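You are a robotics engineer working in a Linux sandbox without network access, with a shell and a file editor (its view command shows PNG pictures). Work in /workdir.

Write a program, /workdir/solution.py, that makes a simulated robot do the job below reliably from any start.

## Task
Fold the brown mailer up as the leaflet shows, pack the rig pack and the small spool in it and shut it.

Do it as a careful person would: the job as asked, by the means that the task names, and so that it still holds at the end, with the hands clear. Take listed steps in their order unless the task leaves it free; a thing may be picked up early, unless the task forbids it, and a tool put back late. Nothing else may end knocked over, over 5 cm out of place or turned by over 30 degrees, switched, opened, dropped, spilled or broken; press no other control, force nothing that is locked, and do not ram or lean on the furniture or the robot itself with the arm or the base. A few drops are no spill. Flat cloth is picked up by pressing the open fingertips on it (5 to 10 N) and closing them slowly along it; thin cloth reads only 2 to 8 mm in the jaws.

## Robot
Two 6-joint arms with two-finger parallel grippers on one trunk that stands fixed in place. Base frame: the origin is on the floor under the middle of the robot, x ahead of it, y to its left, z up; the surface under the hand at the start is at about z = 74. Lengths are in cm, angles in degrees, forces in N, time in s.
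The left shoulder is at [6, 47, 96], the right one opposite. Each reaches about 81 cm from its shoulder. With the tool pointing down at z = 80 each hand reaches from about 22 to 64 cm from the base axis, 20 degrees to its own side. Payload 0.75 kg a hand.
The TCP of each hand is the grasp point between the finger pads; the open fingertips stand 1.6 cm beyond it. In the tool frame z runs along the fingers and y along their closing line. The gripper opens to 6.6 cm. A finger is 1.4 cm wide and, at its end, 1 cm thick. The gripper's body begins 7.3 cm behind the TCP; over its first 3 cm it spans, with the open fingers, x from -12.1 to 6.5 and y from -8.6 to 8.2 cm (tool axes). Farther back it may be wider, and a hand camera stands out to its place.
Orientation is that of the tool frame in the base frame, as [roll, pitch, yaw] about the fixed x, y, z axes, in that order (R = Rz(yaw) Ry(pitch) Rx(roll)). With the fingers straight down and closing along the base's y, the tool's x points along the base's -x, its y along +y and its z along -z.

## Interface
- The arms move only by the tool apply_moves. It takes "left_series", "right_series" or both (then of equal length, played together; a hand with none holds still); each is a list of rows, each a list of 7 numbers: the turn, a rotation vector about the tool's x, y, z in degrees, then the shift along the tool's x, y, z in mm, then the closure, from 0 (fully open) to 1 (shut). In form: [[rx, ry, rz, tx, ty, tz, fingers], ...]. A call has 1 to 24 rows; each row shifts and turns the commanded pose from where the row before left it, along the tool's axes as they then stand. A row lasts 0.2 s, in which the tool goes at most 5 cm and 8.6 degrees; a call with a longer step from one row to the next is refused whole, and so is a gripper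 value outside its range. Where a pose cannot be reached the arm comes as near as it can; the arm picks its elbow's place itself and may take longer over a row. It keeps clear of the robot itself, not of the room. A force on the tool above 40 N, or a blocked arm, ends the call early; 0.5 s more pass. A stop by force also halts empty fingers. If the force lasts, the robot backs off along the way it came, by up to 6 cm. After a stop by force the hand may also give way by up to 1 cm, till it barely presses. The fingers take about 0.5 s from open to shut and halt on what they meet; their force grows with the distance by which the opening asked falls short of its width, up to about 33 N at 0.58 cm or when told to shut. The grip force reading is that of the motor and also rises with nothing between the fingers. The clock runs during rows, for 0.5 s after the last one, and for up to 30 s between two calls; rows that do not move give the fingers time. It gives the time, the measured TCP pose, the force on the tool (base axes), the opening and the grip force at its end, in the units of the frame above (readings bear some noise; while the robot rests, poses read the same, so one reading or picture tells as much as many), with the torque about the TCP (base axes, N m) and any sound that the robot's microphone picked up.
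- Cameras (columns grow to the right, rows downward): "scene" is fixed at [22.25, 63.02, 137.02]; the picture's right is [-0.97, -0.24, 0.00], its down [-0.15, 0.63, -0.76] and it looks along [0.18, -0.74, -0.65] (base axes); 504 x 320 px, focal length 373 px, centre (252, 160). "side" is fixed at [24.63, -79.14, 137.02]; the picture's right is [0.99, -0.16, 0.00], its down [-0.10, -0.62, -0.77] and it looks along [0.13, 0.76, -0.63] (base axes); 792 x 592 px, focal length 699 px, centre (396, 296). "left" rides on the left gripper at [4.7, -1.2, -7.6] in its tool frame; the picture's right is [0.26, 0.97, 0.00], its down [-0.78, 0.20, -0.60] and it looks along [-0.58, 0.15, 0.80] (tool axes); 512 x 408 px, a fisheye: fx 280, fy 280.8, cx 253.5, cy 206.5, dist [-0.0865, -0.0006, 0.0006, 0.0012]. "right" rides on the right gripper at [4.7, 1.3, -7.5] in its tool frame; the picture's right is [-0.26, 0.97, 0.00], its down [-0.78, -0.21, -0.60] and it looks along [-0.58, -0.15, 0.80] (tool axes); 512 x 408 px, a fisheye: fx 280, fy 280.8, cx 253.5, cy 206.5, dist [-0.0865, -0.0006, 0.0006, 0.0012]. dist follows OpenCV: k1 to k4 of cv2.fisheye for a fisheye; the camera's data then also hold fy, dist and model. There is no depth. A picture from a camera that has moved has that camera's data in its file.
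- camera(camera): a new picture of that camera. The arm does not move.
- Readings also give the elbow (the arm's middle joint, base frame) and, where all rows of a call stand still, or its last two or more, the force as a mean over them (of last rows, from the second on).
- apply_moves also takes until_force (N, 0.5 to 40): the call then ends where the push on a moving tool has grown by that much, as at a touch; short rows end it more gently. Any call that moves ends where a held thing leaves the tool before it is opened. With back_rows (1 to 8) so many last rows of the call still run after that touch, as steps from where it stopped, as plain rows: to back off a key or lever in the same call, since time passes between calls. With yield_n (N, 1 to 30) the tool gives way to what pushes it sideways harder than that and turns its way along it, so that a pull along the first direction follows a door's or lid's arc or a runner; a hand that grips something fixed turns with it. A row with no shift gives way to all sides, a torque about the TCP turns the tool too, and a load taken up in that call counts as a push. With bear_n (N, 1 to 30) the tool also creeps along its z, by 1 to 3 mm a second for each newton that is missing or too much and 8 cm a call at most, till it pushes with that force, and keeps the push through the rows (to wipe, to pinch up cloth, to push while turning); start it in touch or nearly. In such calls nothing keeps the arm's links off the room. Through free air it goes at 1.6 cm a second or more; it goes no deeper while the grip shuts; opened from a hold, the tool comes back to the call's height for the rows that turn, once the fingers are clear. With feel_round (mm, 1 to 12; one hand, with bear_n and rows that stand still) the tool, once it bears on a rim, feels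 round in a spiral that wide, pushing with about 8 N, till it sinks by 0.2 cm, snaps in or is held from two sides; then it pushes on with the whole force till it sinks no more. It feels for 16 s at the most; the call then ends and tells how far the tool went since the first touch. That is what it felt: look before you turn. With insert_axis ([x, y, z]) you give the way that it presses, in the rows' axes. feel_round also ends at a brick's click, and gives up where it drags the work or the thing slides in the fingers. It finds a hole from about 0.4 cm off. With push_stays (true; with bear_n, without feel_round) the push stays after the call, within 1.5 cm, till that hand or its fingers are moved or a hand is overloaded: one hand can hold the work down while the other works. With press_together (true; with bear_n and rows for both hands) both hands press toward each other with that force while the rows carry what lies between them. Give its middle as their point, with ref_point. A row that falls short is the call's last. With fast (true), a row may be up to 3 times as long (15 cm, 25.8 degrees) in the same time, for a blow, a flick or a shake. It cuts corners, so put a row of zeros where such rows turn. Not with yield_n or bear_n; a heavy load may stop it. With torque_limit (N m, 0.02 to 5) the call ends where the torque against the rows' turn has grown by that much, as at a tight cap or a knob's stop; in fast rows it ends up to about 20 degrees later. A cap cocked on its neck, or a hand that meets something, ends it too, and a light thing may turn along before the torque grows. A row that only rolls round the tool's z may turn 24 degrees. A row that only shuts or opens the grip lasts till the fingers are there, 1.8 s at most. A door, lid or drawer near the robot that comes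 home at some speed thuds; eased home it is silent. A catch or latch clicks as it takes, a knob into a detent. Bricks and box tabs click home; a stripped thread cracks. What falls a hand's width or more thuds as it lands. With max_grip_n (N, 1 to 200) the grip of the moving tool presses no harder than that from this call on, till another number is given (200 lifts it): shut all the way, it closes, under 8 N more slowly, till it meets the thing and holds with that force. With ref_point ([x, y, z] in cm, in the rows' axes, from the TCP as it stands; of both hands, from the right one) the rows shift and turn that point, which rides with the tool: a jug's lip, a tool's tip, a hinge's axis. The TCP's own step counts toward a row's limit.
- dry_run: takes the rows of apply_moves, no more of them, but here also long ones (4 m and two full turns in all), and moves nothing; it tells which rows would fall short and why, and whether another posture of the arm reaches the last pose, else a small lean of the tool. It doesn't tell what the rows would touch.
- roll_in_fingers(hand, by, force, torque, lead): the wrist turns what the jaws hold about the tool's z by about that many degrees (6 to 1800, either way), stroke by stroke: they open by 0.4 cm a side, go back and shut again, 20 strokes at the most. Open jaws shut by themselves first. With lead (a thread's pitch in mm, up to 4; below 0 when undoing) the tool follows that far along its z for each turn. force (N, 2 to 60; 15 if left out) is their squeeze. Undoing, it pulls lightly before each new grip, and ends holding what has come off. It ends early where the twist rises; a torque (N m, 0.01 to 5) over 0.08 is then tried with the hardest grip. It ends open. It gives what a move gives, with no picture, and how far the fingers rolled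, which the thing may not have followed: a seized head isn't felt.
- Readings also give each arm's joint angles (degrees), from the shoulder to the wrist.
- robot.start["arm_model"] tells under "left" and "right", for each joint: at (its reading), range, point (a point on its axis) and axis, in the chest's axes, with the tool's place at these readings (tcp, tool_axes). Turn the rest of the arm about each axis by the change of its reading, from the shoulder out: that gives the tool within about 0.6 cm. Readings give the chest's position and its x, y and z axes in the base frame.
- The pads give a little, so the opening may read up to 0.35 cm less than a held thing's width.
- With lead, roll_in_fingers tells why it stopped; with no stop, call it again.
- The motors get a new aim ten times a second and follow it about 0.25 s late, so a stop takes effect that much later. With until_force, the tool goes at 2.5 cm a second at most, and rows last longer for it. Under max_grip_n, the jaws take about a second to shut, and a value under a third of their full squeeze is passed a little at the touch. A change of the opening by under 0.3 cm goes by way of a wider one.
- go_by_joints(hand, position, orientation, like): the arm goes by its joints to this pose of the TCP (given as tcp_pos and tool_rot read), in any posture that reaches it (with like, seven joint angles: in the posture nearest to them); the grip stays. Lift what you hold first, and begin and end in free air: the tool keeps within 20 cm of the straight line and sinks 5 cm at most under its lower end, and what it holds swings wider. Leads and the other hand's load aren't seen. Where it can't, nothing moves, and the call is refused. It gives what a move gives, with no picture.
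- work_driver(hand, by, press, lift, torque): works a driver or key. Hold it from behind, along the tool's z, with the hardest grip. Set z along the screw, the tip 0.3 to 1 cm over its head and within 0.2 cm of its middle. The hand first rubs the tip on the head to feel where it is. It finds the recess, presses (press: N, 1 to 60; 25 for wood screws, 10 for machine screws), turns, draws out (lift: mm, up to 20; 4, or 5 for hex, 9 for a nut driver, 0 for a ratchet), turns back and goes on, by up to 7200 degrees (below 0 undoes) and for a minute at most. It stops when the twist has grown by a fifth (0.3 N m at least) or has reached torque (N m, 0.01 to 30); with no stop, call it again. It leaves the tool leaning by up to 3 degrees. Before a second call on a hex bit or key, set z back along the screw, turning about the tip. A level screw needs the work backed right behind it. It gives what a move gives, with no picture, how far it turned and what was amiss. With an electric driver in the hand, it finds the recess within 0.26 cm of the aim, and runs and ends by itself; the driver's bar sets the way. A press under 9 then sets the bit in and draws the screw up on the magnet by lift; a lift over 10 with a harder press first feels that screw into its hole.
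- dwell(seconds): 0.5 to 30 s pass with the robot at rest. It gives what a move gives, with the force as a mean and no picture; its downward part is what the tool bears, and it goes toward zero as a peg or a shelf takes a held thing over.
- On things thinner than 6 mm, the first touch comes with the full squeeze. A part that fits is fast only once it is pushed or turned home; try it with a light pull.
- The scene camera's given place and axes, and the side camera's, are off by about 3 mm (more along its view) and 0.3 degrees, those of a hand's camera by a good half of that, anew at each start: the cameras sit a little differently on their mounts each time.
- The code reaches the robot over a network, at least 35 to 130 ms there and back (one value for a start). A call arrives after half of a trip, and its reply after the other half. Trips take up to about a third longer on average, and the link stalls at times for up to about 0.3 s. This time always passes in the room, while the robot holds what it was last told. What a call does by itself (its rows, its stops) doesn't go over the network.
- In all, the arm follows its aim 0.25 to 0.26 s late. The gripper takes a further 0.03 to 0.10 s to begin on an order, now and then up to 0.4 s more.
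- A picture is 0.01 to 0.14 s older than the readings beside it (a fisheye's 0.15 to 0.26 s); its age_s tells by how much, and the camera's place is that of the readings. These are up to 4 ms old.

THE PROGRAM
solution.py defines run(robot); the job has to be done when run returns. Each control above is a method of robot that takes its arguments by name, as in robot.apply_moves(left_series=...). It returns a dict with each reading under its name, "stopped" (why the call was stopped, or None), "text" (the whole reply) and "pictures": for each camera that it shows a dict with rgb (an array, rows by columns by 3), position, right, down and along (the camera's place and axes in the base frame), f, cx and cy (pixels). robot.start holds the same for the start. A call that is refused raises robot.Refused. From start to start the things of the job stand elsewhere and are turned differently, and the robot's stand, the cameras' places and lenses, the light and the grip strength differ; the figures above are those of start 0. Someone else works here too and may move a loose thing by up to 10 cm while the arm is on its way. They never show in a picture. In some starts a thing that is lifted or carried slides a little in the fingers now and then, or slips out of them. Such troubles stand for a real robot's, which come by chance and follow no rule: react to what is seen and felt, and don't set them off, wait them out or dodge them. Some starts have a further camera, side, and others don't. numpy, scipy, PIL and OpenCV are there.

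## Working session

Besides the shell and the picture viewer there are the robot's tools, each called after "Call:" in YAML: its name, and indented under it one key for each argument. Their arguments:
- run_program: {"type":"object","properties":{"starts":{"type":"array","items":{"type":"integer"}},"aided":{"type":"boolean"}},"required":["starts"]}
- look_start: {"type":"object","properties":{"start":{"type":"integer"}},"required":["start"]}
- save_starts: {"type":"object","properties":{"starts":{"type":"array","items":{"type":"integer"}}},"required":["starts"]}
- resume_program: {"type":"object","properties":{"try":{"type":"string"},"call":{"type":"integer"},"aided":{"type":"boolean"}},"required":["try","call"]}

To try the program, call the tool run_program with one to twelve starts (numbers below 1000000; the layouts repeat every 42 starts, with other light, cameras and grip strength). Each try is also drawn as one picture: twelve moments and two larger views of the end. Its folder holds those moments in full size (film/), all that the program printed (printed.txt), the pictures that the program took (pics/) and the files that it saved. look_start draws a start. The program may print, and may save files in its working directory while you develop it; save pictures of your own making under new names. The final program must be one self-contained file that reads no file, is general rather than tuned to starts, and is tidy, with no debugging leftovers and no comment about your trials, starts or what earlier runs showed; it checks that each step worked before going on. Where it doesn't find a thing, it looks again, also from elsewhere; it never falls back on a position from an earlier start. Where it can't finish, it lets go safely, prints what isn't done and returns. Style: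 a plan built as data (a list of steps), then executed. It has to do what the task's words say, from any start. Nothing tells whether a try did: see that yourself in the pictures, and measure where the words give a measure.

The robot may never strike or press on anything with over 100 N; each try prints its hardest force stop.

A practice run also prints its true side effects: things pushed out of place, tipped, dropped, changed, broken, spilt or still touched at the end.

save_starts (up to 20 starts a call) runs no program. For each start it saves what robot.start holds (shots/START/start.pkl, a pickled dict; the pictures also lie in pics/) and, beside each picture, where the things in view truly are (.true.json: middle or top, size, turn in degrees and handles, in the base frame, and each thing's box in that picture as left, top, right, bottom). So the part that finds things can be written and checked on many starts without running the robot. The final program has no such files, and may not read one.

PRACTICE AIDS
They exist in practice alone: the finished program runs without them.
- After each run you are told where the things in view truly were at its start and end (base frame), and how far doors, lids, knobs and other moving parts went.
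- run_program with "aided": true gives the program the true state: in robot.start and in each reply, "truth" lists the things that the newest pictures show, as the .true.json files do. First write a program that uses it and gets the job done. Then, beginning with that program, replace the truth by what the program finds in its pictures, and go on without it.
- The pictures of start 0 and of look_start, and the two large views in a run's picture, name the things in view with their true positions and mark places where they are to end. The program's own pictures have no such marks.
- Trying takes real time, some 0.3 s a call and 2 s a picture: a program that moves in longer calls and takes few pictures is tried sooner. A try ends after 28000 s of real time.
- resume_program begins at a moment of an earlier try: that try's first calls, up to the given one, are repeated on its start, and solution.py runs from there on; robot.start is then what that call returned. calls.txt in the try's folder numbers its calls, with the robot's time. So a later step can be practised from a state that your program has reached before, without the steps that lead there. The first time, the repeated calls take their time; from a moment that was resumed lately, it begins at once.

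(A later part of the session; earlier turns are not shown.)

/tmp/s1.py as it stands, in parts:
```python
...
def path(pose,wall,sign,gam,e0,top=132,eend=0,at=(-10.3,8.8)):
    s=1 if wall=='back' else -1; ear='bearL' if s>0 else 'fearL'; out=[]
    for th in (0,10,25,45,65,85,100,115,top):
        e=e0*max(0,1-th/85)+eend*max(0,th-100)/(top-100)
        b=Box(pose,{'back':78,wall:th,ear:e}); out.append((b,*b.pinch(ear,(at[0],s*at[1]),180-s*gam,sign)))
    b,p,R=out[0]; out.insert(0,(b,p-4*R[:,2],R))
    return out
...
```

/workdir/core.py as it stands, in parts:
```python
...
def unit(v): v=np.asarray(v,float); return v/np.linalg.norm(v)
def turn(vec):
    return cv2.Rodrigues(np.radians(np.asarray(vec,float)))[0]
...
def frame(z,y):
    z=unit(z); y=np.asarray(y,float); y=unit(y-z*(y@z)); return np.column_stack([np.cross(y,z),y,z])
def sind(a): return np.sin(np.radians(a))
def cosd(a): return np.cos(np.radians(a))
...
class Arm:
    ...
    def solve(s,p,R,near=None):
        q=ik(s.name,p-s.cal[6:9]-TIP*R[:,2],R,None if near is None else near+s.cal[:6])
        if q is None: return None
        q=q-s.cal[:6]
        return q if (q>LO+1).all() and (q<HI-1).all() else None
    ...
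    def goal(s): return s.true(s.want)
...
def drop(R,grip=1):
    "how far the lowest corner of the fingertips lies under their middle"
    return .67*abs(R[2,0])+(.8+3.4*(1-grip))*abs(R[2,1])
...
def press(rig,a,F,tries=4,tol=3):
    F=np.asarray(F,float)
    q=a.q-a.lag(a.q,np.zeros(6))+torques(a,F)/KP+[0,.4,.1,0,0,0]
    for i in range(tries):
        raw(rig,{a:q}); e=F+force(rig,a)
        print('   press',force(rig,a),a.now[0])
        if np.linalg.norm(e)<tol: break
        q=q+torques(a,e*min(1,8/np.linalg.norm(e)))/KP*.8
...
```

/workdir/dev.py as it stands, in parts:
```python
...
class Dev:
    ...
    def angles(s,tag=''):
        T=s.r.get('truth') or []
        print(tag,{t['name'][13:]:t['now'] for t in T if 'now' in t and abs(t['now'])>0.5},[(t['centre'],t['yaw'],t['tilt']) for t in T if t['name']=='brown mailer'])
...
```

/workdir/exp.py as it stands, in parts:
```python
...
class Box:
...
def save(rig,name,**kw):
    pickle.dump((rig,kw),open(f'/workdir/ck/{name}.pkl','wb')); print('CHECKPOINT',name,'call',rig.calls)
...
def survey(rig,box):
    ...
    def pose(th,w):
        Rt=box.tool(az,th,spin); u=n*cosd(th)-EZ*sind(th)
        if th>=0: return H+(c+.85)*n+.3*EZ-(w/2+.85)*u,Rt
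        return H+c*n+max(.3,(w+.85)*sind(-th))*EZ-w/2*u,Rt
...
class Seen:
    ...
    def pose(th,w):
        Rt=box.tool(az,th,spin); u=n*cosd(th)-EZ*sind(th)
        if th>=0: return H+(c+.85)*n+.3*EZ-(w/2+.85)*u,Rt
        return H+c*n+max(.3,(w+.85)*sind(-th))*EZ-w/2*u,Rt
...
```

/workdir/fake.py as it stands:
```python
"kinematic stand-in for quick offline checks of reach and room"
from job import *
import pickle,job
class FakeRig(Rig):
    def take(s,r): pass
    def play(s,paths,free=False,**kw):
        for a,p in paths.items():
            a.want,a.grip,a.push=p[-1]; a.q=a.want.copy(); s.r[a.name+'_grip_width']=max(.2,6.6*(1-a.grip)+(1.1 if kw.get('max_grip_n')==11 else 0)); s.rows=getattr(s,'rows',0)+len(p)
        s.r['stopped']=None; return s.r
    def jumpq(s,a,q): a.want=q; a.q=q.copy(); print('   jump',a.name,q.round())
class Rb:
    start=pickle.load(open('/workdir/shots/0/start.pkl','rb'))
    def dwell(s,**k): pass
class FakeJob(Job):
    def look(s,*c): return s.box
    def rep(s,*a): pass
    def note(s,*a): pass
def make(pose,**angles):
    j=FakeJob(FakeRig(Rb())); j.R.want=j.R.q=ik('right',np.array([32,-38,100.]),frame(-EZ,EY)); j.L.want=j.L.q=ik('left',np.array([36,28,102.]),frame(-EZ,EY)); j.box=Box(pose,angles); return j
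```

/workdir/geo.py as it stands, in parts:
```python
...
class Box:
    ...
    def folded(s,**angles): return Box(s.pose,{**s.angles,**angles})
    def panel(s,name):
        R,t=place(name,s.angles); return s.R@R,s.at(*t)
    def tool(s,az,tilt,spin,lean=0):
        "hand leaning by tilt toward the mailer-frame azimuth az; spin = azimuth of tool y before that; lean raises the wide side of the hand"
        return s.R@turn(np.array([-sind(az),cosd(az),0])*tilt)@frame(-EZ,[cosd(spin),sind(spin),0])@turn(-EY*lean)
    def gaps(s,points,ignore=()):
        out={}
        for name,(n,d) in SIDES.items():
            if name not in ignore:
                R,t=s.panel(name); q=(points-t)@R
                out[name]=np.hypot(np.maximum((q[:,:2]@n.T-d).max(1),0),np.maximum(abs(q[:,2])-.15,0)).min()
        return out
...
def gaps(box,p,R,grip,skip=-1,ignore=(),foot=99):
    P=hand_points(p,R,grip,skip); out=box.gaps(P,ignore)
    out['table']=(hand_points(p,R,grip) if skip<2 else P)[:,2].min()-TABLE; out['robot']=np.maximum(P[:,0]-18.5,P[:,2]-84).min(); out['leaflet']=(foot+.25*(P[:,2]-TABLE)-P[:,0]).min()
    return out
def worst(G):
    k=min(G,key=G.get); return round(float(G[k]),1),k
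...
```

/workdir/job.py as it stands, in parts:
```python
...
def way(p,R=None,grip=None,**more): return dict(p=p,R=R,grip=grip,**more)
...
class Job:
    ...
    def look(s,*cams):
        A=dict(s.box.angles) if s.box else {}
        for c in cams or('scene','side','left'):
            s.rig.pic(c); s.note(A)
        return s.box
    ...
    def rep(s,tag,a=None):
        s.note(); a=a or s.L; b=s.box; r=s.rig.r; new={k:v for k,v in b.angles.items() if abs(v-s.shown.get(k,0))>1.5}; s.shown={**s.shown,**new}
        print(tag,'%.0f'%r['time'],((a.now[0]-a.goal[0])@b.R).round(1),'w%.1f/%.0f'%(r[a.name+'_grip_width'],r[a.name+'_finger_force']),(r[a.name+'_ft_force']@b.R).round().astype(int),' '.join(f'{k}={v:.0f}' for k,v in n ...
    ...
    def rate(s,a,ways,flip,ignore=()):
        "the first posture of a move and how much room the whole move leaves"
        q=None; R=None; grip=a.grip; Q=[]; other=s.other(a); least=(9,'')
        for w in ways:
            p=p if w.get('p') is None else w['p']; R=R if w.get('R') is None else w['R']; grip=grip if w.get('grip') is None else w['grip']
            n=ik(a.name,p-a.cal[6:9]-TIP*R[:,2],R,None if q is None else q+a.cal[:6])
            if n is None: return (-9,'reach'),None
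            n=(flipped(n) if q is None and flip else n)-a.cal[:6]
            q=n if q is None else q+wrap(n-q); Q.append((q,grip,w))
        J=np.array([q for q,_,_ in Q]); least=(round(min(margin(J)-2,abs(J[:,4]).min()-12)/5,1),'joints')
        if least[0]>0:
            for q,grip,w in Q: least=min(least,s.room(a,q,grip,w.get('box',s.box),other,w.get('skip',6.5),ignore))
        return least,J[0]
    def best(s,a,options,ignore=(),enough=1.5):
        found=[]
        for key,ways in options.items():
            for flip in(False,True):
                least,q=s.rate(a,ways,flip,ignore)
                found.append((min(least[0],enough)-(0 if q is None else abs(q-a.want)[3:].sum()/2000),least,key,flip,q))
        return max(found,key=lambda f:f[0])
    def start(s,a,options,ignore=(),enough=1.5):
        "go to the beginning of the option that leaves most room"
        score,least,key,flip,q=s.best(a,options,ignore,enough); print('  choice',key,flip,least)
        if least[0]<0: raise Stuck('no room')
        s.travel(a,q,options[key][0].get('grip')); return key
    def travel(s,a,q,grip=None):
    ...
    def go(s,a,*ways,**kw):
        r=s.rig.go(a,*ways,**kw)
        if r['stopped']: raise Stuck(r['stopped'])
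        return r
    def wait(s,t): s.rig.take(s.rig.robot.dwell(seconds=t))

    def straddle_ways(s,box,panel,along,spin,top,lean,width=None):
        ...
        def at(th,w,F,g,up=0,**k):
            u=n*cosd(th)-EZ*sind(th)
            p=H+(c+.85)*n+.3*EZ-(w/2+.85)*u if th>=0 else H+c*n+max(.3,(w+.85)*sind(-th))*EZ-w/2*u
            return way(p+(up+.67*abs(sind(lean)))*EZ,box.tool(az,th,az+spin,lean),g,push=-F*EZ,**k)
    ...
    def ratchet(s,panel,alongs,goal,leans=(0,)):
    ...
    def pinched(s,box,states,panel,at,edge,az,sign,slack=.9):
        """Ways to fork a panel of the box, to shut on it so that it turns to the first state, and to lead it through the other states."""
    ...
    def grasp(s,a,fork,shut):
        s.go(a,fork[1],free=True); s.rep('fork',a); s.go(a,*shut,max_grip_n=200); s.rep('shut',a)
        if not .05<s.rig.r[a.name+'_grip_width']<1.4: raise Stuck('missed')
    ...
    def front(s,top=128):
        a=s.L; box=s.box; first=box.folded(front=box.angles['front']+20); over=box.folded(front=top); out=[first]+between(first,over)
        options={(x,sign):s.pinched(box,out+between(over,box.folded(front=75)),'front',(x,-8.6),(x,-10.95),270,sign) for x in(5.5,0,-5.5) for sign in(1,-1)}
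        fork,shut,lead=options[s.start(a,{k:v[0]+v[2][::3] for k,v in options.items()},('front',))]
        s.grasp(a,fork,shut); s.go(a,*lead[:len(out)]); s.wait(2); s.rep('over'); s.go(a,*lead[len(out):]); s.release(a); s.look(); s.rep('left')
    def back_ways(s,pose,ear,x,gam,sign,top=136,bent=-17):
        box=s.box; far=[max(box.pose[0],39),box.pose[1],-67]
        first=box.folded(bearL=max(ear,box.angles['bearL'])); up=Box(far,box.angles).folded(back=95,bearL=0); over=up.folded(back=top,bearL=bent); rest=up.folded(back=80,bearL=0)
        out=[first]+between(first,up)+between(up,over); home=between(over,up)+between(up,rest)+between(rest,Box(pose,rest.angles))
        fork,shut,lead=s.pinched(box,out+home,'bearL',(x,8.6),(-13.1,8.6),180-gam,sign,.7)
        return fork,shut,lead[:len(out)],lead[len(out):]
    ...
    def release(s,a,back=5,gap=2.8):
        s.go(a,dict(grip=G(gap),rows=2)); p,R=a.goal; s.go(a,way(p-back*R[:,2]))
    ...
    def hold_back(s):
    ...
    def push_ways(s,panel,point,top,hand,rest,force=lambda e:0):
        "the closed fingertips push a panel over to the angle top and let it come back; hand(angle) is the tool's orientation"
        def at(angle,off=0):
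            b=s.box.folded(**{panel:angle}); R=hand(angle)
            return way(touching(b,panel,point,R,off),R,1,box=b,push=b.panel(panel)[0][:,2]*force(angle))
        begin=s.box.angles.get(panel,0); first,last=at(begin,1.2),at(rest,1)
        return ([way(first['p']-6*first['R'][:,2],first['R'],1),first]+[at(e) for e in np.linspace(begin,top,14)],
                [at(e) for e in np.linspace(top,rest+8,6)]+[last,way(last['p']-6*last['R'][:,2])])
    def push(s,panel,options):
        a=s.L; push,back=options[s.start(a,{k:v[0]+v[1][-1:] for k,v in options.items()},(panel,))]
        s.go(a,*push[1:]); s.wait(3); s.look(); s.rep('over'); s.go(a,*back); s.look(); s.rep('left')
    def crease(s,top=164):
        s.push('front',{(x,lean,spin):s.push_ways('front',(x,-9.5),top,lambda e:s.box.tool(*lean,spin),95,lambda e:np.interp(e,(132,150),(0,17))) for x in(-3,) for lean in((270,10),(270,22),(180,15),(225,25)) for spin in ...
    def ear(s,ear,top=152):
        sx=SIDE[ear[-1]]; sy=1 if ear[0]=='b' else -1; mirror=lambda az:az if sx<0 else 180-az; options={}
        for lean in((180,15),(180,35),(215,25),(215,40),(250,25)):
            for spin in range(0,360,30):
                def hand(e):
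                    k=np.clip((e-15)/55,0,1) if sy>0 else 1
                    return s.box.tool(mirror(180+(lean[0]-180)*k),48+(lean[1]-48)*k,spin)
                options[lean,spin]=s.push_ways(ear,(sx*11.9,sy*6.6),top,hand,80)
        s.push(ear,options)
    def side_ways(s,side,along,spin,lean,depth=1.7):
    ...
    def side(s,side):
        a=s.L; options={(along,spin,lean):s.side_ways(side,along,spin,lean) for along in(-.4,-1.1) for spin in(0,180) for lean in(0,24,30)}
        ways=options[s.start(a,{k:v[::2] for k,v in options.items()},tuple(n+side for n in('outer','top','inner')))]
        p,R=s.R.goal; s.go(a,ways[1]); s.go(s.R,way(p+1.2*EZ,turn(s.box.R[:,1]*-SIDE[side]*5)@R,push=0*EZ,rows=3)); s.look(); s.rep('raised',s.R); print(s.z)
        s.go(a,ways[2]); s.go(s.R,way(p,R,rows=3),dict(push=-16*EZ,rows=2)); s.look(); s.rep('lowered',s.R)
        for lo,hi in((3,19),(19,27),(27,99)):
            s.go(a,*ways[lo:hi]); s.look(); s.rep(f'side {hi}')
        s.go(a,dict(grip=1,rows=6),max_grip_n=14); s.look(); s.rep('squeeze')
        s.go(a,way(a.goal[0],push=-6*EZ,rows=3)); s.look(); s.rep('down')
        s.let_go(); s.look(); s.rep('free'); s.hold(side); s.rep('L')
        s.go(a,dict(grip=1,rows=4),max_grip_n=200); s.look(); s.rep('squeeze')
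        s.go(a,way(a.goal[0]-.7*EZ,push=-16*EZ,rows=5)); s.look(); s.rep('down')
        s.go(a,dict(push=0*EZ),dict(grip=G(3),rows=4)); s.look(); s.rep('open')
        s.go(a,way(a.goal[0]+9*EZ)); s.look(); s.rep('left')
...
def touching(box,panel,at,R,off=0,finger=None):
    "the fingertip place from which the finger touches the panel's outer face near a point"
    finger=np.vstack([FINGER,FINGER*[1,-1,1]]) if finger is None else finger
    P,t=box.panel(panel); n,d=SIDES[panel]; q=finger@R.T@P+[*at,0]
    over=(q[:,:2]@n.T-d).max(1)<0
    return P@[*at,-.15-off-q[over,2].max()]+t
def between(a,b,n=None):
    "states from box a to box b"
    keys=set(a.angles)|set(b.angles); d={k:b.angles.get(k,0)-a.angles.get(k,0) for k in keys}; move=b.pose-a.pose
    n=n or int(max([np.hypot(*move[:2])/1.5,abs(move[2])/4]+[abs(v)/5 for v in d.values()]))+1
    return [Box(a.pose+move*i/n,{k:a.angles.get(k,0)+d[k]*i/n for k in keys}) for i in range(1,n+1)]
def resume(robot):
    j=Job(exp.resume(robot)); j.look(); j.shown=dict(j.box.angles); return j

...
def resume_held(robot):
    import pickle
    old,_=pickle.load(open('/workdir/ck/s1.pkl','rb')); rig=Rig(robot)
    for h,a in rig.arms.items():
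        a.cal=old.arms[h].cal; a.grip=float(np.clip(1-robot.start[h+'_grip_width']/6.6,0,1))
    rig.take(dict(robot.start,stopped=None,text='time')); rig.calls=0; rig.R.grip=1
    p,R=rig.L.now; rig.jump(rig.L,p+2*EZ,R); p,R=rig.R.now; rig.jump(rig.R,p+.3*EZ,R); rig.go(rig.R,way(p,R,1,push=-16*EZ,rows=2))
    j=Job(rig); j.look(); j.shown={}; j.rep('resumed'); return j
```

```bash
cd /workdir
python - <<'E'
s=open('job.py').read()
a=s.index("        s.go(a,dict(grip=1,rows=6),max_grip_n=14)"); b=s.index("        s.go(a,dict(grip=1,rows=4),max_grip_n=200)")
s=s[:a]+s[b:]
s=s.replace("far=[max(box.pose[0],39),box.pose[1],-67]","far=[39,np.clip(box.pose[1],17,22),-67]")
a=s.index("    def crease(s"); b=s.index("    def ear(s")
s=s[:a]+'''    def crease(s,top=156):
        a=s.L; box=s.box; s.box=box.folded(front=max(14,box.angles['front'])); options={}
        for az in(270,245,220):
            for spin in range(0,360,30):
                hand=lambda e:box.tool(az,np.interp(e,(14,70),(42,12)),spin)
                push,back=s.push_ways('front',(-3.5,-9.4),top,hand,92,lambda e:np.interp(e,(132,150),(0,19)))
                out=push[2]['p']-3.5*box.R[:,1]; options[az,spin]=[way(out+5*EZ,hand(14),1),way(out)]+push[2:],back
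        s.box=box; push,back=options[s.start(a,{k:v[0]+v[1][-1:] for k,v in options.items()},('front',))]
        p,R=s.R.goal; hinge=box.at(0,5.15,0); H=turn(box.R[:,0]*-36)
        s.go(a,push[1]); s.go(s.R,dict(push=0*EZ),*[way(hinge+turn(box.R[:,0]*-e)@(p-hinge)+.3*EZ,turn(box.R[:,0]*-e)@R) for e in(12,24,34)]); s.look(); s.rep('raised',s.R)
        s.go(a,push[2]); s.go(s.R,*[way(hinge+turn(box.R[:,0]*-e)@(p-hinge),turn(box.R[:,0]*-e)@R) for e in(24,12,0)],dict(push=-16*EZ,rows=2)); s.look(); s.rep('lowered',s.R)
        s.go(a,*push[3:]); s.wait(6); s.look(); s.rep('over'); s.go(a,*back); s.look(); s.rep('left')
    def nudge(s,top=100):
        s.push('front',{(az,spin):s.push_ways('front',(-3.5,-9.4),top,lambda e:s.box.tool(az,12,spin),84) for az in(270,220) for spin in range(0,360,30)})
'''+s[b:]
s=s.replace("def resume(robot):\n    j=Job(exp.resume(robot))","def resume(robot,name='s13'):\n    j=Job(exp.resume(robot,name))").replace("'/workdir/ck/s1.pkl'","'/workdir/ck/s13.pkl'")
open('job.py','w').write(s)
E
cat > /tmp/t.py <<'E'
import sys; sys.path.insert(0,'/workdir')
from fake import *
for st in ((35,16,-108),(37,16,-102)):
    j=make((37,14,-76),bearL=0); j.foot=64; j.z=0
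    j.start(j.L,{(x,spin,41,lean):sum(j.straddle_ways(j.box,'bearL',x,spin,41,lean),[]) for x in (7.6,) for spin in(0,180) for lean in (0,15)},('bearL',))
    j.box=j.box.folded(bearL=46,front=0); j.back(st); j.box=Box(st,dict(back=76,front=0))
    j.hold_back(); j.box=j.box.folded(back=90); j.crease(); j.box=j.box.folded(front=87,fearL=-13,fearR=-13); j.ear('bearL'); j.box=j.box.folded(bearL=88); j.ear('fearL'); j.box=j.box.folded(fearL=85,front=78); j.nudge(); j.box=j.box.folded(front=86); j.side('L')
E
python /tmp/t.py
```

```text
  choice (7.6, 180, 41, 0) False (np.float64(2.7), 'joints')
  choice (58, -10.9, 22, -1) True (np.float64(0.4), 'joints')
   jump left [ 29.  24. 107.   3.  41.  40.]
   jump left [   8.   30.   99. -138.  -64.  171.]
   jump left [   8.   35.   99. -138.  -64.  171.]
  choice (30, 1) True (2.0, 'table')
   jump right [ 45.  36. 109. -58. -36.  50.]
  choice (220, 180) True (np.float64(-0.3), 'joints')Traceback (most recent call last):
  File "/tmp/t.py", line 7, in <module>
    j.hold_back(); j.box=j.box.folded(back=90); j.crease(); j.box=j.box.folded(front=87,fearL=-13,fearR=-13); j.ear('bearL'); j.box=j.box.folded(bearL=88); j.ear('fearL'); j.box=j.box.folded(fearL=85,front=78); j.nudge(); j.box=j.box.folded(front=86); j.side('L')
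                                                ~~~~~~~~^^
  File "/workdir/job.py", line 198, in crease
    s.box=box; push,back=options[s.start(a,{k:v[0]+v[1][-1:] for k,v in options.items()},('front',))]
                                 ~~~~~~~^^^^^^^^^^^^^^^^^^^^^^^^^^^^^^^^^^^^^^^^^^^^^^^^^^^^^^^^^^^^
  File "/workdir/job.py", line 66, in start
    if least[0]<0: raise Stuck('no room')
                   ^^^^^^^^^^^^^^^^^^^^^^
job.Stuck: no room
```

```bash
cd /workdir; python - <<'E'
s=open('job.py').read()
s=s.replace('''            return way(touching(b,panel,point,R,off),R,1,box=b,''','''            p=touching(b,panel,point,R,off); p[2]=max(p[2],TABLE+drop(R)+.3)
            return way(p,R,1,box=b,''')
s=s.replace("        return max(found,key=lambda f:f[0])\n    def start","        found.sort(key=lambda f:-f[0])\n        if found[0][1][0]<.3: print([(float(f[1][0]),f[1][1],f[2],f[3]) for f in found if f[1][1]!='joints'][:5])\n        return found[0]\n    def start")
open('job.py','w').write(s)
E
python /tmp/t.py 2>&1 | tail -22 | cut -c1-250
```

```text
  choice (7.6, 180, 41, 0) False (np.float64(2.7), 'joints')
  choice (58, -10.9, 22, -1) True (np.float64(0.4), 'joints')
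   jump left [ 29.  24. 107.   3.  41.  40.]
   jump left [   8.   30.   99. -138.  -64.  171.]
   jump left [   8.   35.   99. -138.  -64.  171.]
  choice (30, 1) True (2.0, 'table')
   jump right [ 45.  36. 109. -58. -36.  50.]
[(-6.1, 'robot', (270, 150), False), (-6.1, 'robot', (270, 180), True), (-6.1, 'robot', (270, 150), True), (-6.2, 'robot', (270, 210), True), (-6.3, 'robot', (270, 240), True)]
  choice (220, 180) True (np.float64(-0.3), 'joints')
Traceback (most recent call last):
  File "/tmp/t.py", line 7, in <module>
    j.hold_back(); j.box=j.box.folded(back=90); j.crease(); j.box=j.box.folded(front=87,fearL=-13,fearR=-13); j.ear('bearL'); j.box=j.box.folded(bearL=88); j.ear('fearL'); j.box=j.box.folded(fearL=85,front=78); j.nudge(); j.box=j.box.folded(front=86)
                                                ~~~~~~~~^^
  File "/workdir/job.py", line 201, in crease
    s.box=box; push,back=options[s.start(a,{k:v[0]+v[1][-1:] for k,v in options.items()},('front',))]
                                 ~~~~~~~^^^^^^^^^^^^^^^^^^^^^^^^^^^^^^^^^^^^^^^^^^^^^^^^^^^^^^^^^^^^
  File "/workdir/job.py", line 68, in start
    if least[0]<0: raise Stuck('no room')
                   ^^^^^^^^^^^^^^^^^^^^^^
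job.Stuck: no room
```

```bash
cd /workdir
python - <<'E'
s=open('job.py').read()
a=s.index("    def crease(s"); b=s.index("    def nudge(s")
s=s[:a]+'''    def crease(s,top=157):
        force=lambda e:np.interp(e,(132,150),(0,20))
        s.push('front',{(az,spin):s.push_ways('front',(-3.5,-9.5),top,lambda e:s.box.tool(az,12,spin),92,force) for az in(270,220) for spin in range(0,360,30)},6)
    def carry(s,pose):
        a=s.L; box=s.box; first=box.folded(bearL=box.angles['bearL']+15); up=box.folded(bearL=88); there=Box(pose,up.angles)
        states=[first]+between(first,up)+between(up,there)+between(there,there.folded(bearL=52))
        options={(az,sign):s.pinched(box,states,'bearL',(-11.1,7.7),np.array([-11.1,7.7])+2.2*np.array([cosd(az),sind(az)])/abs(cosd(az)),az,sign) for az in(180,200,160) for sign in(1,-1)}
        fork,shut,lead=options[s.start(a,{k:v[0]+v[2][::3]+v[2][-1:] for k,v in options.items()},('bearL',))]
        s.grasp(a,fork,shut); s.go(a,*lead); s.release(a); s.look(); s.rep('carried')
'''+s[b:]
s=s.replace("def push(s,panel,options):","def push(s,panel,options,seconds=3):").replace("s.go(a,*push[1:]); s.wait(3);","s.go(a,*push[1:]); s.wait(seconds);")
open('job.py','w').write(s)
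E
cat > /tmp/t.py <<'E'
import sys; sys.path.insert(0,'/workdir')
from fake import *
def rat(j,p,al,le): j.start(j.L,{(x,spin,41,lean):sum(j.straddle_ways(j.box,p,x,spin,41,lean),[]) for x in al for spin in(0,180) for lean in le},(p,))
for st in ((35,16,-108),(37,16,-102)):
    j=make((37,14,-76),bearL=0,front=0); j.foot=64; j.z=0
    rat(j,'bearL',(7.6,),(0,15)); j.box=j.box.folded(bearL=44); j.carry((36,20,-65)); j.box=Box((36,20,-65),dict(bearL=48,front=0))
    rat(j,'front',(5.5,-5.5),(0,)); j.box=j.box.folded(front=37); j.front(138); j.box=j.box.folded(front=76)
    j.back(st); j.box=Box(st,dict(back=76,front=76))
    j.hold_back(); j.box=j.box.folded(back=90); j.crease(); j.box=j.box.folded(front=87,fearL=-13,fearR=-13); j.ear('bearL'); j.box=j.box.folded(bearL=88); j.ear('fearL'); j.box=j.box.folded(fearL=85,front=78); j.nudge(); j.box=j.box.folded(front=86); j.side('L')
E
python /tmp/t.py 2>&1 | grep -v jump | cut -c1-250
```

```text
  choice (7.6, 180, 41, 0) False (np.float64(2.7), 'joints')
  choice (180, -1) False (0.6, 'table')
  tight travel -0.06208862223802991
  choice (5.5, 0, 41, 0) False (np.float64(4.3), 'joints')
[(-0.7, 'robot', (5.5, 1), False), (-2.2, 'robot', (0, 1), False), (-3.5, 'robot', (-5.5, 1), False)]
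  choice (5.5, 1) False (-0.7, 'robot')
Traceback (most recent call last):
  File "/tmp/t.py", line 7, in <module>
    rat(j,'front',(5.5,-5.5),(0,)); j.box=j.box.folded(front=37); j.front(138); j.box=j.box.folded(front=76)
                                                                  ~~~~~~~^^^^^
  File "/workdir/job.py", line 147, in front
    fork,shut,lead=options[s.start(a,{k:v[0]+v[2][::3] for k,v in options.items()},('front',))]
                           ~~~~~~~^^^^^^^^^^^^^^^^^^^^^^^^^^^^^^^^^^^^^^^^^^^^^^^^^^^^^^^^^^^^
  File "/workdir/job.py", line 68, in start
    if least[0]<0: raise Stuck('no room')
                   ^^^^^^^^^^^^^^^^^^^^^^
job.Stuck: no room
```

```bash
cd /workdir; python - <<'E'
s=open('job.py').read()
a=s.index("    def crease(s"); b=s.index("    def carry(s")
s=s[:a]+'''    def press(s):
        a=s.R; box=s.box; options={}
        for tilt in(15,28,40):
            for spin in(90,270):
                R=box.tool(0,tilt,spin); p=box.at(13,0,.3+drop(R,0)); options[tilt,spin]=[way(p+6*EZ,R,0),way(p+.8*EZ),way(p,push=-18*EZ,rows=3)]
        s.go(a,*options[s.start(a,options)][1:]); s.rep('pressed',a)
    def crease(s,top=157):
        force=lambda e:np.interp(e,(132,150),(0,20))
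        s.press()
        s.push('front',{(x,az,spin):s.push_ways('front',(x,-9.5),top,lambda e:s.box.tool(az,np.interp(e,(40,80),(22,10)),spin),92,force) for x in(0,) for az in(270,230) for spin in range(0,360,30)},6)
        s.go(s.R,dict(push=0*EZ,rows=2),way(s.R.goal[0]+12*EZ))
'''+s[b:]
s=s.replace("push=b.panel(panel)[0][:,2]*force(angle))","push=unit(b.panel(panel)[0][:,2]-EZ)*force(angle))")
open('job.py','w').write(s)
E
cat > /tmp/t.py <<'E'
import sys; sys.path.insert(0,'/workdir')
from fake import *
def rat(j,p,al,le): j.start(j.L,{(x,spin,41,lean):sum(j.straddle_ways(j.box,p,x,spin,41,lean),[]) for x in al for spin in(0,180) for lean in le},(p,))
for st in ((35,16,-108),(37,16,-102)):
    j=make((37,14,-76),bearL=0,front=0); j.foot=64; j.z=0
    rat(j,'bearL',(7.6,),(0,15)); j.box=j.box.folded(bearL=44); j.carry((37,19,-67)); j.box=Box((37,19,-67),dict(bearL=48,front=0))
    rat(j,'front',(5.5,-5.5),(0,)); j.box=j.box.folded(front=37); j.crease(); j.box=j.box.folded(front=87,fearL=-13,fearR=-13)
    j.back(st); j.box=Box(st,dict(back=76,front=87,fearL=-13,fearR=-13))
    j.hold_back(); j.box=j.box.folded(back=90); j.ear('bearL'); j.box=j.box.folded(bearL=88); j.ear('fearL'); j.box=j.box.folded(fearL=85,front=78); j.nudge(); j.box=j.box.folded(front=86); j.side('L')
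E
python /tmp/t.py 2>&1 | grep -v jump | cut -c1-250
```

```text
  choice (7.6, 180, 41, 0) False (np.float64(2.7), 'joints')
  choice (180, -1) False (0.6, 'table')
  tight travel -0.06208862223802991
  choice (5.5, 0, 41, 0) False (np.float64(3.9), 'joints')
[(-9.0, 'reach', (15, 90), False), (-9.0, 'reach', (15, 90), True), (-9.0, 'reach', (15, 270), False), (-9.0, 'reach', (15, 270), True)]
  choice (40, 90) False (np.float64(-0.3), 'joints')
Traceback (most recent call last):
  File "/tmp/t.py", line 7, in <module>
    rat(j,'front',(5.5,-5.5),(0,)); j.box=j.box.folded(front=37); j.crease(); j.box=j.box.folded(front=87,fearL=-13,fearR=-13)
                                                                  ~~~~~~~~^^
  File "/workdir/job.py", line 202, in crease
    s.press()
    ~~~~~~~^^
  File "/workdir/job.py", line 199, in press
    s.go(a,*options[s.start(a,options)][1:]); s.rep('pressed',a)
                    ~~~~~~~^^^^^^^^^^^
  File "/workdir/job.py", line 68, in start
    if least[0]<0: raise Stuck('no room')
                   ^^^^^^^^^^^^^^^^^^^^^^
job.Stuck: no room
```

```bash
cd /workdir; sed -i 's/p=box.at(13,0,.3+drop(R,0))/p=box.at(17.5,0,.3+drop(R,0))/' job.py; cat > /tmp/m2.py <<'E'
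import sys; sys.path.insert(0,'/workdir')
from fake import *
import io,contextlib
class Got(Exception): pass
def probe(j,f):
    def start(a,options,ignore=(),enough=1.5):
        with contextlib.redirect_stdout(io.StringIO()): r=j.best(a,options,ignore,enough)
        raise Got(r)
    j.start=start
    try: f()
    except Got as g:
        v=g.args[0][1]; return '%4.1f%s'%(max(v[0],-9),v[1][0])
def cell(pose):
    j=make(pose); j.foot=62; out=[]
    j.box=Box(pose,dict(bearL=0,front=0)); out.append(probe(j,lambda:j.ratchet('bearL',(7.6,),44,(0,15))))
    j.box=Box(pose,dict(bearL=46,front=0)); out.append(probe(j,lambda:j.ratchet('front',(5.5,0,-5.5),33)))
    out.append(probe(j,j.press))
    j.box=Box(pose,dict(bearL=46,front=87)); out.append(probe(j,lambda:j.back((35,17,-108))))
    return ' '.join(out)
if __name__=='__main__':
  print('ear ratchet, front ratchet, press, back roll')
  for x in (36,40):
    for yaw in (-65,-80,-95,-110):
        print(x,yaw,' | '.join(cell((x,y,yaw)) for y in (12,18,24)),flush=True)
E
time python /tmp/m2.py
```

```text
ear ratchet, front ratchet, press, back roll
36 -65  2.8j  2.6j  2.6j  0.4j |  4.1b  4.0j  0.9j  0.5t |  3.6j  4.3r -9.0r  0.5t
36 -80  2.4j  2.1j  4.6j  0.2j |  3.8j  2.2r  2.9j  0.5t |  4.1b  2.2r  1.8j  0.5t
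36 -95  2.1j  1.7r  4.7j  0.3j |  3.6j  1.7r  4.3j  0.5t |  4.1b  1.7r  2.3j  0.5t
36 -110  2.0j  1.7r  2.7r -2.3l |  3.6j  3.1j  2.7r -1.1j |  4.1b  2.2j  2.7r -0.7j
40 -65  1.6j  3.3j  1.3j -0.4j |  3.1j  2.9j -1.4j  0.5t |  4.1b  4.0j -9.0r  0.5t
40 -80  2.6j  2.7j  3.6j -0.5j |  2.7j  2.6j  1.7j  0.5t |  3.9j  3.8j  1.1j  0.5t
40 -95  2.7j  2.2j  5.1j -0.5j |  2.6j  2.5j  3.5j -1.7t |  3.8j  3.8j  2.8j -0.7j
40 -110  2.9j  2.5j  4.2j -9.0r |  1.8l  3.8b  4.3j -9.0r |  1.8l  3.0j  2.2j -0.0j
real	0m38.443s
user	0m38.466s
sys	0m0.076s
```

```bash
cd /workdir
cat > solution.py <<'E'
import sys; sys.path.insert(0,'/workdir')
from job import *
def run(robot):
    rig=Rig(robot); j=Job(rig); j.foot=62; j.look(); j.shown=dict(j.box.angles)
    import io,contextlib
    with contextlib.redirect_stdout(io.StringIO()): exp.survey(rig,j.box)
    exp.save(rig,'s13'); print(rig.L.cal,rig.R.cal)
    try:
        j.look(); j.travel(j.R,j.R.solve(np.array([32,-30,95.]),frame(-EZ,EY)))
        j.ratchet('bearL',(7.6,),44,(0,15)); j.ratchet('front',(5.5,0,-5.5),33); print('CALL',j.rig.calls); j.crease(); print('CALL',j.rig.calls)
        j.back((35,17,-106)); print('CALL',j.rig.calls)
        j.hold_back(); j.ear('bearL'); j.ear('fearL'); j.nudge(); print('CALL',j.rig.calls); j.side('L')
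    except Stuck as e: print('STUCK',e); j.look()
E
cat > /tmp/t.py <<'E'
import sys; sys.path.insert(0,'/workdir')
from fake import *
def rat(j,p,al,le): j.start(j.L,{(x,spin,41,lean):sum(j.straddle_ways(j.box,p,x,spin,41,lean),[]) for x in al for spin in(0,180) for lean in le},(p,))
for st in ((35,17,-106),):
    j=make((37,14,-76),bearL=0,front=0); j.foot=62; j.z=0
    rat(j,'bearL',(7.6,),(0,15)); j.box=j.box.folded(bearL=44)
    rat(j,'front',(5.5,0,-5.5),(0,)); j.box=j.box.folded(front=37); j.crease(); j.box=j.box.folded(front=87,fearL=-13,fearR=-13)
    j.back(st); j.box=Box(st,dict(back=76,front=87,fearL=-13,fearR=-13))
    j.hold_back(); j.box=j.box.folded(back=90); j.ear('bearL'); j.box=j.box.folded(bearL=88); j.ear('fearL'); j.box=j.box.folded(fearL=85,front=78); j.nudge(); j.box=j.box.folded(front=86); j.side('L')
E
python /tmp/t.py 2>&1 | grep -v jump | cut -c1-250
```

```text
  choice (7.6, 180, 41, 0) False (np.float64(2.7), 'joints')
  choice (0, 0, 41, 0) False (2.3, 'robot')
  choice (15, 270) False (2.6, 'arm')
[(-2.0, 'robot', (0, 270, 180), False), (-2.0, 'robot', (0, 270, 210), False), (-2.0, 'robot', (0, 270, 210), True), (-2.0, 'robot', (0, 270, 180), True), (-2.1, 'robot', (0, 230, 180), False)]
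  choice (0, 230, 240) True (np.float64(0.0), 'joints')
  tight travel -1.9
Traceback (most recent call last):
  File "/tmp/t.py", line 7, in <module>
    rat(j,'front',(5.5,0,-5.5),(0,)); j.box=j.box.folded(front=37); j.crease(); j.box=j.box.folded(front=87,fearL=-13,fearR=-13)
                                                                    ~~~~~~~~^^
  File "/workdir/job.py", line 203, in crease
    s.push('front',{(x,az,spin):s.push_ways('front',(x,-9.5),top,lambda e:s.box.tool(az,np.interp(e,(40,80),(22,10)),spin),92,force) for x in(0,) for az in(270,230) for spin in range(0,360,30)},6)
    ~~~~~~^^^^^^^^^^^^^^^^^^^^^^^^^^^^^^^^^^^^^^^^^^^^^^^^^^^^^^^^^^^^^^^^^^^^^^^^^^^^^^^^^^^^^^^^^^^^^^^^^^^^^^^^^^^^^^^^^^^^^^^^^^^^^^^^^^^^^^^^^^^^^^^^^^^^^^^^^^^^^^^^^^^^^^^^^^^^^^^^^^^^^^^^^^
  File "/workdir/job.py", line 192, in push
    a=s.L; push,back=options[s.start(a,{k:v[0]+v[1][-1:] for k,v in options.items()},(panel,))]
                             ~~~~~~~^^^^^^^^^^^^^^^^^^^^^^^^^^^^^^^^^^^^^^^^^^^^^^^^^^^^^^^^^^
  File "/workdir/job.py", line 69, in start
    s.travel(a,q,options[key][0].get('grip')); return key
    ~~~~~~~~^^^^^^^^^^^^^^^^^^^^^^^^^^^^^^^^^
  File "/workdir/job.py", line 82, in travel
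    if slack<-1.5: raise Stuck('no way')
                   ^^^^^^^^^^^^^^^^^^^^^
job.Stuck: no way
```

```bash
cd /workdir; python - <<'E'
s=open('job.py').read()
s=s.replace("        if least[0]>0:\n            for q,grip,w in Q: least=","        if least[0]<=0: return (least[0]-5,'joints'),None\n        for q,grip,w in Q: least=")
s=s.replace("(x,-9.5),top,lambda e:s.box.tool(az,np.interp(e,(40,80),(22,10)),spin)","(x,-9.8),top,lambda e:s.box.tool(az,np.interp(e,(40,80),(4,10)),spin)")
open('job.py','w').write(s)
E
python /tmp/t.py 2>&1 | grep -v jump | cut -c1-250
```

```text
  choice (7.6, 180, 41, 0) False (np.float64(2.7), 'joints')
  choice (0, 0, 41, 0) False (2.3, 'robot')
  choice (15, 270) False (2.6, 'arm')
[(-0.1, 'robot', (0, 270, 180), False), (-0.3, 'robot', (0, 230, 0), False), (-0.4, 'robot', (0, 270, 0), False), (-0.4, 'robot', (0, 230, 330), False), (-0.4, 'robot', (0, 270, 330), False)]
  choice (0, 270, 180) False (-0.1, 'robot')
Traceback (most recent call last):
  File "/tmp/t.py", line 7, in <module>
    rat(j,'front',(5.5,0,-5.5),(0,)); j.box=j.box.folded(front=37); j.crease(); j.box=j.box.folded(front=87,fearL=-13,fearR=-13)
                                                                    ~~~~~~~~^^
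  File "/workdir/job.py", line 203, in crease
    s.push('front',{(x,az,spin):s.push_ways('front',(x,-9.8),top,lambda e:s.box.tool(az,np.interp(e,(40,80),(4,10)),spin),92,force) for x in(0,) for az in(270,230) for spin in range(0,360,30)},6)
    ~~~~~~^^^^^^^^^^^^^^^^^^^^^^^^^^^^^^^^^^^^^^^^^^^^^^^^^^^^^^^^^^^^^^^^^^^^^^^^^^^^^^^^^^^^^^^^^^^^^^^^^^^^^^^^^^^^^^^^^^^^^^^^^^^^^^^^^^^^^^^^^^^^^^^^^^^^^^^^^^^^^^^^^^^^^^^^^^^^^^^^^^^^^^^^^
  File "/workdir/job.py", line 192, in push
    a=s.L; push,back=options[s.start(a,{k:v[0]+v[1][-1:] for k,v in options.items()},(panel,))]
                             ~~~~~~~^^^^^^^^^^^^^^^^^^^^^^^^^^^^^^^^^^^^^^^^^^^^^^^^^^^^^^^^^^
  File "/workdir/job.py", line 68, in start
    if least[0]<0: raise Stuck('no room')
                   ^^^^^^^^^^^^^^^^^^^^^^
job.Stuck: no room
```

```bash
cd /workdir; python - <<'E'
s=open('job.py').read()
a=s.index("    def crease(s"); b=s.index("    def carry(s")
s=s[:a]+'''    def front_ways(s,along,spin,top,rest):
        box=s.box; inward=box.R[:,1]
        def at(angle,off=0):
            b=box.folded(front=angle); P,o=b.panel('front'); tilt=np.interp(angle,(40,80),(4,10)); R=box.tool(270,tilt,spin)
            p=behind(P@[along,-10.95,-.15]+o,inward,max(angle,77-tilt),1.4,R,0,off)
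            return way(p,R,1,box=b,push=unit(P[:,2]-EZ)*np.interp(angle,(132,150),(0,20)))
        begin=box.angles['front']; first,last=at(begin,1.3),at(rest,1)
        return ([way(first['p']+5*EZ,first['R'],1),first]+[at(e) for e in np.linspace(begin,top,int((top-begin)/8)+2)],
                [at(e) for e in np.linspace(top,rest+4,int((top-rest)/10)+2)]+[last,way(last['p']+6*EZ)])
    def crease(s,top=157):
        s.press(); s.push('front',{spin:s.front_ways(0,spin,top,88) for spin in range(0,360,30)},6)
        s.go(s.R,dict(push=0*EZ,rows=2),way(s.R.goal[0]+12*EZ))
    def nudge(s,top=97):
        s.push('front',{spin:s.front_ways(-3.5,spin,top,82) for spin in range(0,360,30)},1)
'''+s[b:]
a=s.index("    def nudge(s,top=100)"); b=s.index("    def ear(s")
s=s[:a]+s[b:]
s=s.replace("def between(a,b",'''def behind(edge,inward,slope,depth,R,width,off=0):
    "the hand's place at which a fingertip touches a plane from behind, at some depth below the plane's upper edge"
    n=inward*sind(slope)+EZ*cosd(slope); along=np.cross(inward,EZ); across=R[:,1]*np.sign(R[:,1]@inward+1e-9)
    corner=max([across*k+R[:,0]*x for k in(width/2+.85,width/2 if width else -.85) for x in(-.67,.67)],key=lambda c:c@n)
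    return edge-depth*(EZ*sind(slope)-inward*cosd(slope))-off*n-corner+(corner@along)*along
def between(a,b''')
open('job.py','w').write(s)
E
python /tmp/t.py 2>&1 | grep -v jump | cut -c1-250
```

```text
  choice (7.6, 180, 41, 0) False (np.float64(2.7), 'joints')
  choice (0, 0, 41, 0) False (2.3, 'robot')
  choice (15, 270) False (2.6, 'arm')
  choice 0 False (1.0, 'robot')
  tight travel -0.3536499279746741
  choice (58, -10.9, 22, -1) True (0.4, 'table')
  tight travel -2.2
Traceback (most recent call last):
  File "/tmp/t.py", line 8, in <module>
    j.back(st); j.box=Box(st,dict(back=76,front=87,fearL=-13,fearR=-13))
    ~~~~~~^^^^
  File "/workdir/job.py", line 157, in back
    fork,shut,out,home=options[s.start(a,{k:v[0]+v[2][::3]+v[2][-1:]+v[3][-1:] for k,v in options.items()},('bearL',))]
                               ~~~~~~~^^^^^^^^^^^^^^^^^^^^^^^^^^^^^^^^^^^^^^^^^^^^^^^^^^^^^^^^^^^^^^^^^^^^^^^^^^^^^^^^
  File "/workdir/job.py", line 69, in start
    s.travel(a,q,options[key][0].get('grip')); return key
    ~~~~~~~~^^^^^^^^^^^^^^^^^^^^^^^^^^^^^^^^^
  File "/workdir/job.py", line 82, in travel
    if slack<-1.5: raise Stuck('no way')
                   ^^^^^^^^^^^^^^^^^^^^^
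job.Stuck: no way
```

```bash
cd /workdir; python - <<'E'
s=open('job.py').read()
s=s.replace("s.go(s.R,dict(push=0*EZ,rows=2),way(s.R.goal[0]+12*EZ))","s.go(s.R,dict(push=0*EZ,rows=2),way(s.R.goal[0]+8*EZ)); s.park(s.R)")
s=s.replace("    def wait(s,t)","    def park(s,a): s.travel(a,a.solve(np.array([32,-SIGN[a.name]*30,96.]),frame(-EZ,EY)))\n    def wait(s,t)")
open('job.py','w').write(s)
E
python /tmp/t.py 2>&1 | grep -v jump | cut -c1-250
```

```text
  choice (7.6, 180, 41, 0) False (np.float64(2.7), 'joints')
  choice (0, 0, 41, 0) False (2.3, 'robot')
  choice (15, 270) False (2.6, 'arm')
  choice 0 False (1.0, 'robot')
  tight travel -0.3536499279746741
  choice (58, -10.9, 22, -1) True (0.4, 'table')
  choice (30, 1) True (2.0, 'table')
  choice ((215, 40), 210) True (0.5, 'wingL')
  choice ((180, 35), 300) True (1.4, 'wingL')
  choice 30 False (2.1, 'robot')
[(0.1, 'lid', (-1.1, 180, 0), False), (0.0, 'lid', (-0.4, 180, 0), False), (0.0, 'lid', (-1.1, 0, 30), True), (0.0, 'lid', (-0.4, 0, 30), True)]
  choice (-1.1, 180, 0) False (0.1, 'lid')
0
```

```bash
cd /workdir; cat > /tmp/t2.py <<'E'
import sys; sys.path.insert(0,'/workdir')
from fake import *
for pose in ((35,17,-106),(37,17,-100),(35,22,-110)):
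 for lid in (0,-30):
  j=make(pose,front=86,back=90,fearL=85,bearL=85,lid=lid); j.foot=66; j.z=0
  for lean in (10,18,24,30,36):
        v=j.side_ways('L',-.4,180,lean)
        print(pose,lid,lean,[ (float(r[0][0]),r[0][1]) for r in (j.rate(j.L,v[::2],f,('outerL','topL','innerL')) for f in (0,1))],[ '%.1f%s'%worst(gaps(w['box'],w['p'],w['R'],w['grip'],6.5,('outerL','topL','innerL')))[:2] for w in v[10::4]])
E
python /tmp/t2.py
```

```text
(35, 17, -106) 0 10 [(0.1, 'lid'), (-9.7, 'joints')] ['4.9wingL', '3.4tuck', '0.4tuck', '0.1tuck', '0.1tuck', '0.1lid', '0.1lid']
(35, 17, -106) 0 18 [(0.0, 'tuck'), (-9.3, 'joints')] ['5.4wingL', '3.9tuck', '0.7tuck', '0.1tuck', '0.0tuck', '0.0tuck', '0.0tuck']
(35, 17, -106) 0 24 [(-6.0, 'joints'), (-6.0, 'joints')] ['5.8wingL', '4.4tuck', '0.6tuck', '0.1tuck', '0.1tuck', '0.1tuck', '0.1lid']
(35, 17, -106) 0 30 [(-7.1, 'joints'), (-7.1, 'joints')] ['6.2wingL', '5.0tuck', '1.4tuck', '1.0tuck', '1.0tuck', '1.0tuck', '1.0tuck']
(35, 17, -106) 0 36 [(-6.7, 'joints'), (-6.7, 'joints')] ['6.5wingL', '5.9tuck', '2.8tuck', '2.5tuck', '2.1front', '1.4front', '1.1fearL']
(35, 17, -106) -30 10 [(0.8, 'lid'), (-9.7, 'joints')] ['7.6wingL', '5.5tuck', '2.9tuck', '2.2tuck', '1.5lid', '1.0wingL', '0.8wingL']
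(35, 17, -106) -30 18 [(0.8, 'joints'), (-9.3, 'joints')] ['8.3wingL', '7.5tuck', '5.0front', '4.2front', '3.4front', '2.6front', '2.3front']
(35, 17, -106) -30 24 [(-6.0, 'joints'), (-6.0, 'joints')] ['8.4front', '8.3robot', '4.7front', '3.8front', '3.0front', '2.2front', '1.8front']
(35, 17, -106) -30 30 [(-7.1, 'joints'), (-7.1, 'joints')] ['8.2front', '7.4robot', '4.3front', '3.4front', '2.5front', '1.7front', '1.3front']
(35, 17, -106) -30 36 [(-6.7, 'joints'), (-6.7, 'joints')] ['8.1front', '6.5robot', '3.8front', '3.0front', '2.1front', '1.4front', '1.1fearL']
(37, 17, -100) 0 10 [(0.1, 'lid'), (-11.1, 'joints')] ['4.9wingL', '3.4tuck', '0.4tuck', '0.1tuck', '0.1tuck', '0.1lid', '0.1lid']
(37, 17, -100) 0 18 [(0.0, 'tuck'), (-10.8, 'joints')] ['5.4wingL', '3.9tuck', '0.7tuck', '0.1tuck', '0.0tuck', '0.0tuck', '0.0tuck']
(37, 17, -100) 0 24 [(-5.7, 'joints'), (-5.7, 'joints')] ['5.8wingL', '4.4tuck', '0.6tuck', '0.1tuck', '0.1tuck', '0.1tuck', '0.1lid']
(37, 17, -100) 0 30 [(-6.5, 'joints'), (-6.5, 'joints')] ['6.2wingL', '5.0tuck', '1.4tuck', '1.0tuck', '1.0tuck', '1.0tuck', '1.0tuck']
(37, 17, -100) 0 36 [(-6.3, 'joints'), (-6.3, 'joints')] ['6.5wingL', '5.9tuck', '2.8tuck', '2.5tuck', '2.1front', '1.4front', '1.1fearL']
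(37, 17, -100) -30 10 [(0.8, 'wingL'), (-11.1, 'joints')] ['7.6wingL', '5.5tuck', '2.9tuck', '2.2tuck', '1.5lid', '1.0lid', '0.8wingL']
(37, 17, -100) -30 18 [(0.9, 'joints'), (-10.8, 'joints')] ['8.3wingL', '7.5tuck', '5.0front', '4.2front', '3.4front', '2.6front', '2.3front']
(37, 17, -100) -30 24 [(-5.7, 'joints'), (-5.7, 'joints')] ['8.4front', '8.5front', '4.7front', '3.8front', '3.0front', '2.2front', '1.8front']
(37, 17, -100) -30 30 [(-6.5, 'joints'), (-6.5, 'joints')] ['8.2front', '8.0front', '4.3front', '3.4front', '2.5front', '1.7front', '1.3front']
(37, 17, -100) -30 36 [(-6.3, 'joints'), (-6.3, 'joints')] ['8.1front', '7.4robot', '3.8front', '3.0front', '2.1front', '1.4front', '1.1fearL']
(35, 22, -110) 0 10 [(0.1, 'lid'), (-7.8, 'joints')] ['4.9wingL', '3.4tuck', '0.4tuck', '0.1tuck', '0.1tuck', '0.1lid', '0.1lid']
(35, 22, -110) 0 18 [(-5.0, 'joints'), (-6.1, 'joints')] ['5.4wingL', '3.9tuck', '0.7tuck', '0.1tuck', '0.0tuck', '0.0tuck', '0.0tuck']
(35, 22, -110) 0 24 [(-6.5, 'joints'), (-6.5, 'joints')] ['5.8wingL', '4.4tuck', '0.6tuck', '0.1tuck', '0.1tuck', '0.1tuck', '0.1lid']
(35, 22, -110) 0 30 [(-6.4, 'joints'), (-6.4, 'joints')] ['6.2wingL', '5.0tuck', '1.4tuck', '1.0tuck', '1.0tuck', '1.0tuck', '1.0tuck']
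(35, 22, -110) 0 36 [(-7.8, 'joints'), (-5.5, 'joints')] ['6.5wingL', '5.9tuck', '2.8tuck', '2.5tuck', '2.1front', '1.4front', '1.1fearL']
(35, 22, -110) -30 10 [(0.8, 'wingL'), (-7.8, 'joints')] ['7.6wingL', '5.5tuck', '2.9tuck', '2.2tuck', '1.5lid', '1.0lid', '0.8lid']
(35, 22, -110) -30 18 [(-5.0, 'joints'), (-6.1, 'joints')] ['8.3wingL', '7.5tuck', '5.0front', '4.2front', '3.4front', '2.6front', '2.3front']
(35, 22, -110) -30 24 [(-6.5, 'joints'), (-6.5, 'joints')] ['8.4front', '8.5front', '4.7front', '3.8front', '3.0front', '2.2front', '1.8front']
(35, 22, -110) -30 30 [(-6.4, 'joints'), (-6.4, 'joints')] ['8.2front', '8.0front', '4.3front', '3.4front', '2.5front', '1.7front', '1.3front']
(35, 22, -110) -30 36 [(-7.8, 'joints'), (-5.5, 'joints')] ['8.1front', '7.3robot', '3.8front', '3.0front', '2.1front', '1.4front', '1.1fearL']
```

```bash
cd /workdir; python - <<'E'
s=open('job.py').read()
s=s.replace("    def nudge(s,top=97):",'''    def lid_ways(s,az,spin,top):
        box=s.box
        def at(angle,off=0):
            b=box.folded(lid=angle); P,o=b.panel('tuck'); R=box.tool(az,20,spin)
            return way(behind(P@[-2,26.2,.15]+o,box.R[:,1],180-b.angles['back']-angle,2.6,R,0,off),R,1,box=b)
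        first,last=at(0,2),at(top*.45,1.5)
        return ([way(first['p']+4*EZ,first['R'],1),first]+[at(e) for e in np.linspace(0,top,9)],[at(e) for e in np.linspace(top,top*.5,4)]+[last,way(last['p']+4*EZ)])
    def recline(s,top=-70):
        s.push('tuck',{(az,spin):s.lid_ways(az,spin,top) for az in(270,235) for spin in range(0,360,30)},2)
    def nudge(s,top=97):''')
s=s.replace("for spin in(0,180) for lean in(0,24,30)}","for spin in(180,) for lean in(0,8,14,20)}")
open('job.py','w').write(s)
E
sed -i "s/j.box=j.box.folded(back=90); j.ear('bearL')/j.box=j.box.folded(back=90); j.recline(); j.box=j.box.folded(lid=-35); j.ear('bearL')/" /tmp/t.py
python /tmp/t.py 2>&1 | grep -v jump | cut -c1-250;  sed -i "s/j.hold_back(); j.ear/j.hold_back(); j.recline(); j.ear/; s/j.travel(j.R,j.R.solve(np.array(\[32,-30,95.\]),frame(-EZ,EY)))/j.park(j.R)/" solution.py
```

```text
  choice (7.6, 180, 41, 0) False (np.float64(2.7), 'joints')
  choice (0, 0, 41, 0) False (2.3, 'robot')
  choice (15, 270) False (2.6, 'arm')
  choice 0 False (1.0, 'robot')
  tight travel -0.3536499279746741
  choice (58, -10.9, 22, -1) True (0.4, 'table')
  choice (30, 1) True (2.0, 'table')
  choice (270, 180) False (5.0, 'arm')
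  choice ((215, 25), 330) False (1.7, 'wingL')
  choice ((180, 15), 300) False (1.7, 'wingL')
  choice 240 False (2.0, 'robot')
  choice (-0.4, 180, 14) False (np.float64(1.9), 'joints')
0
```

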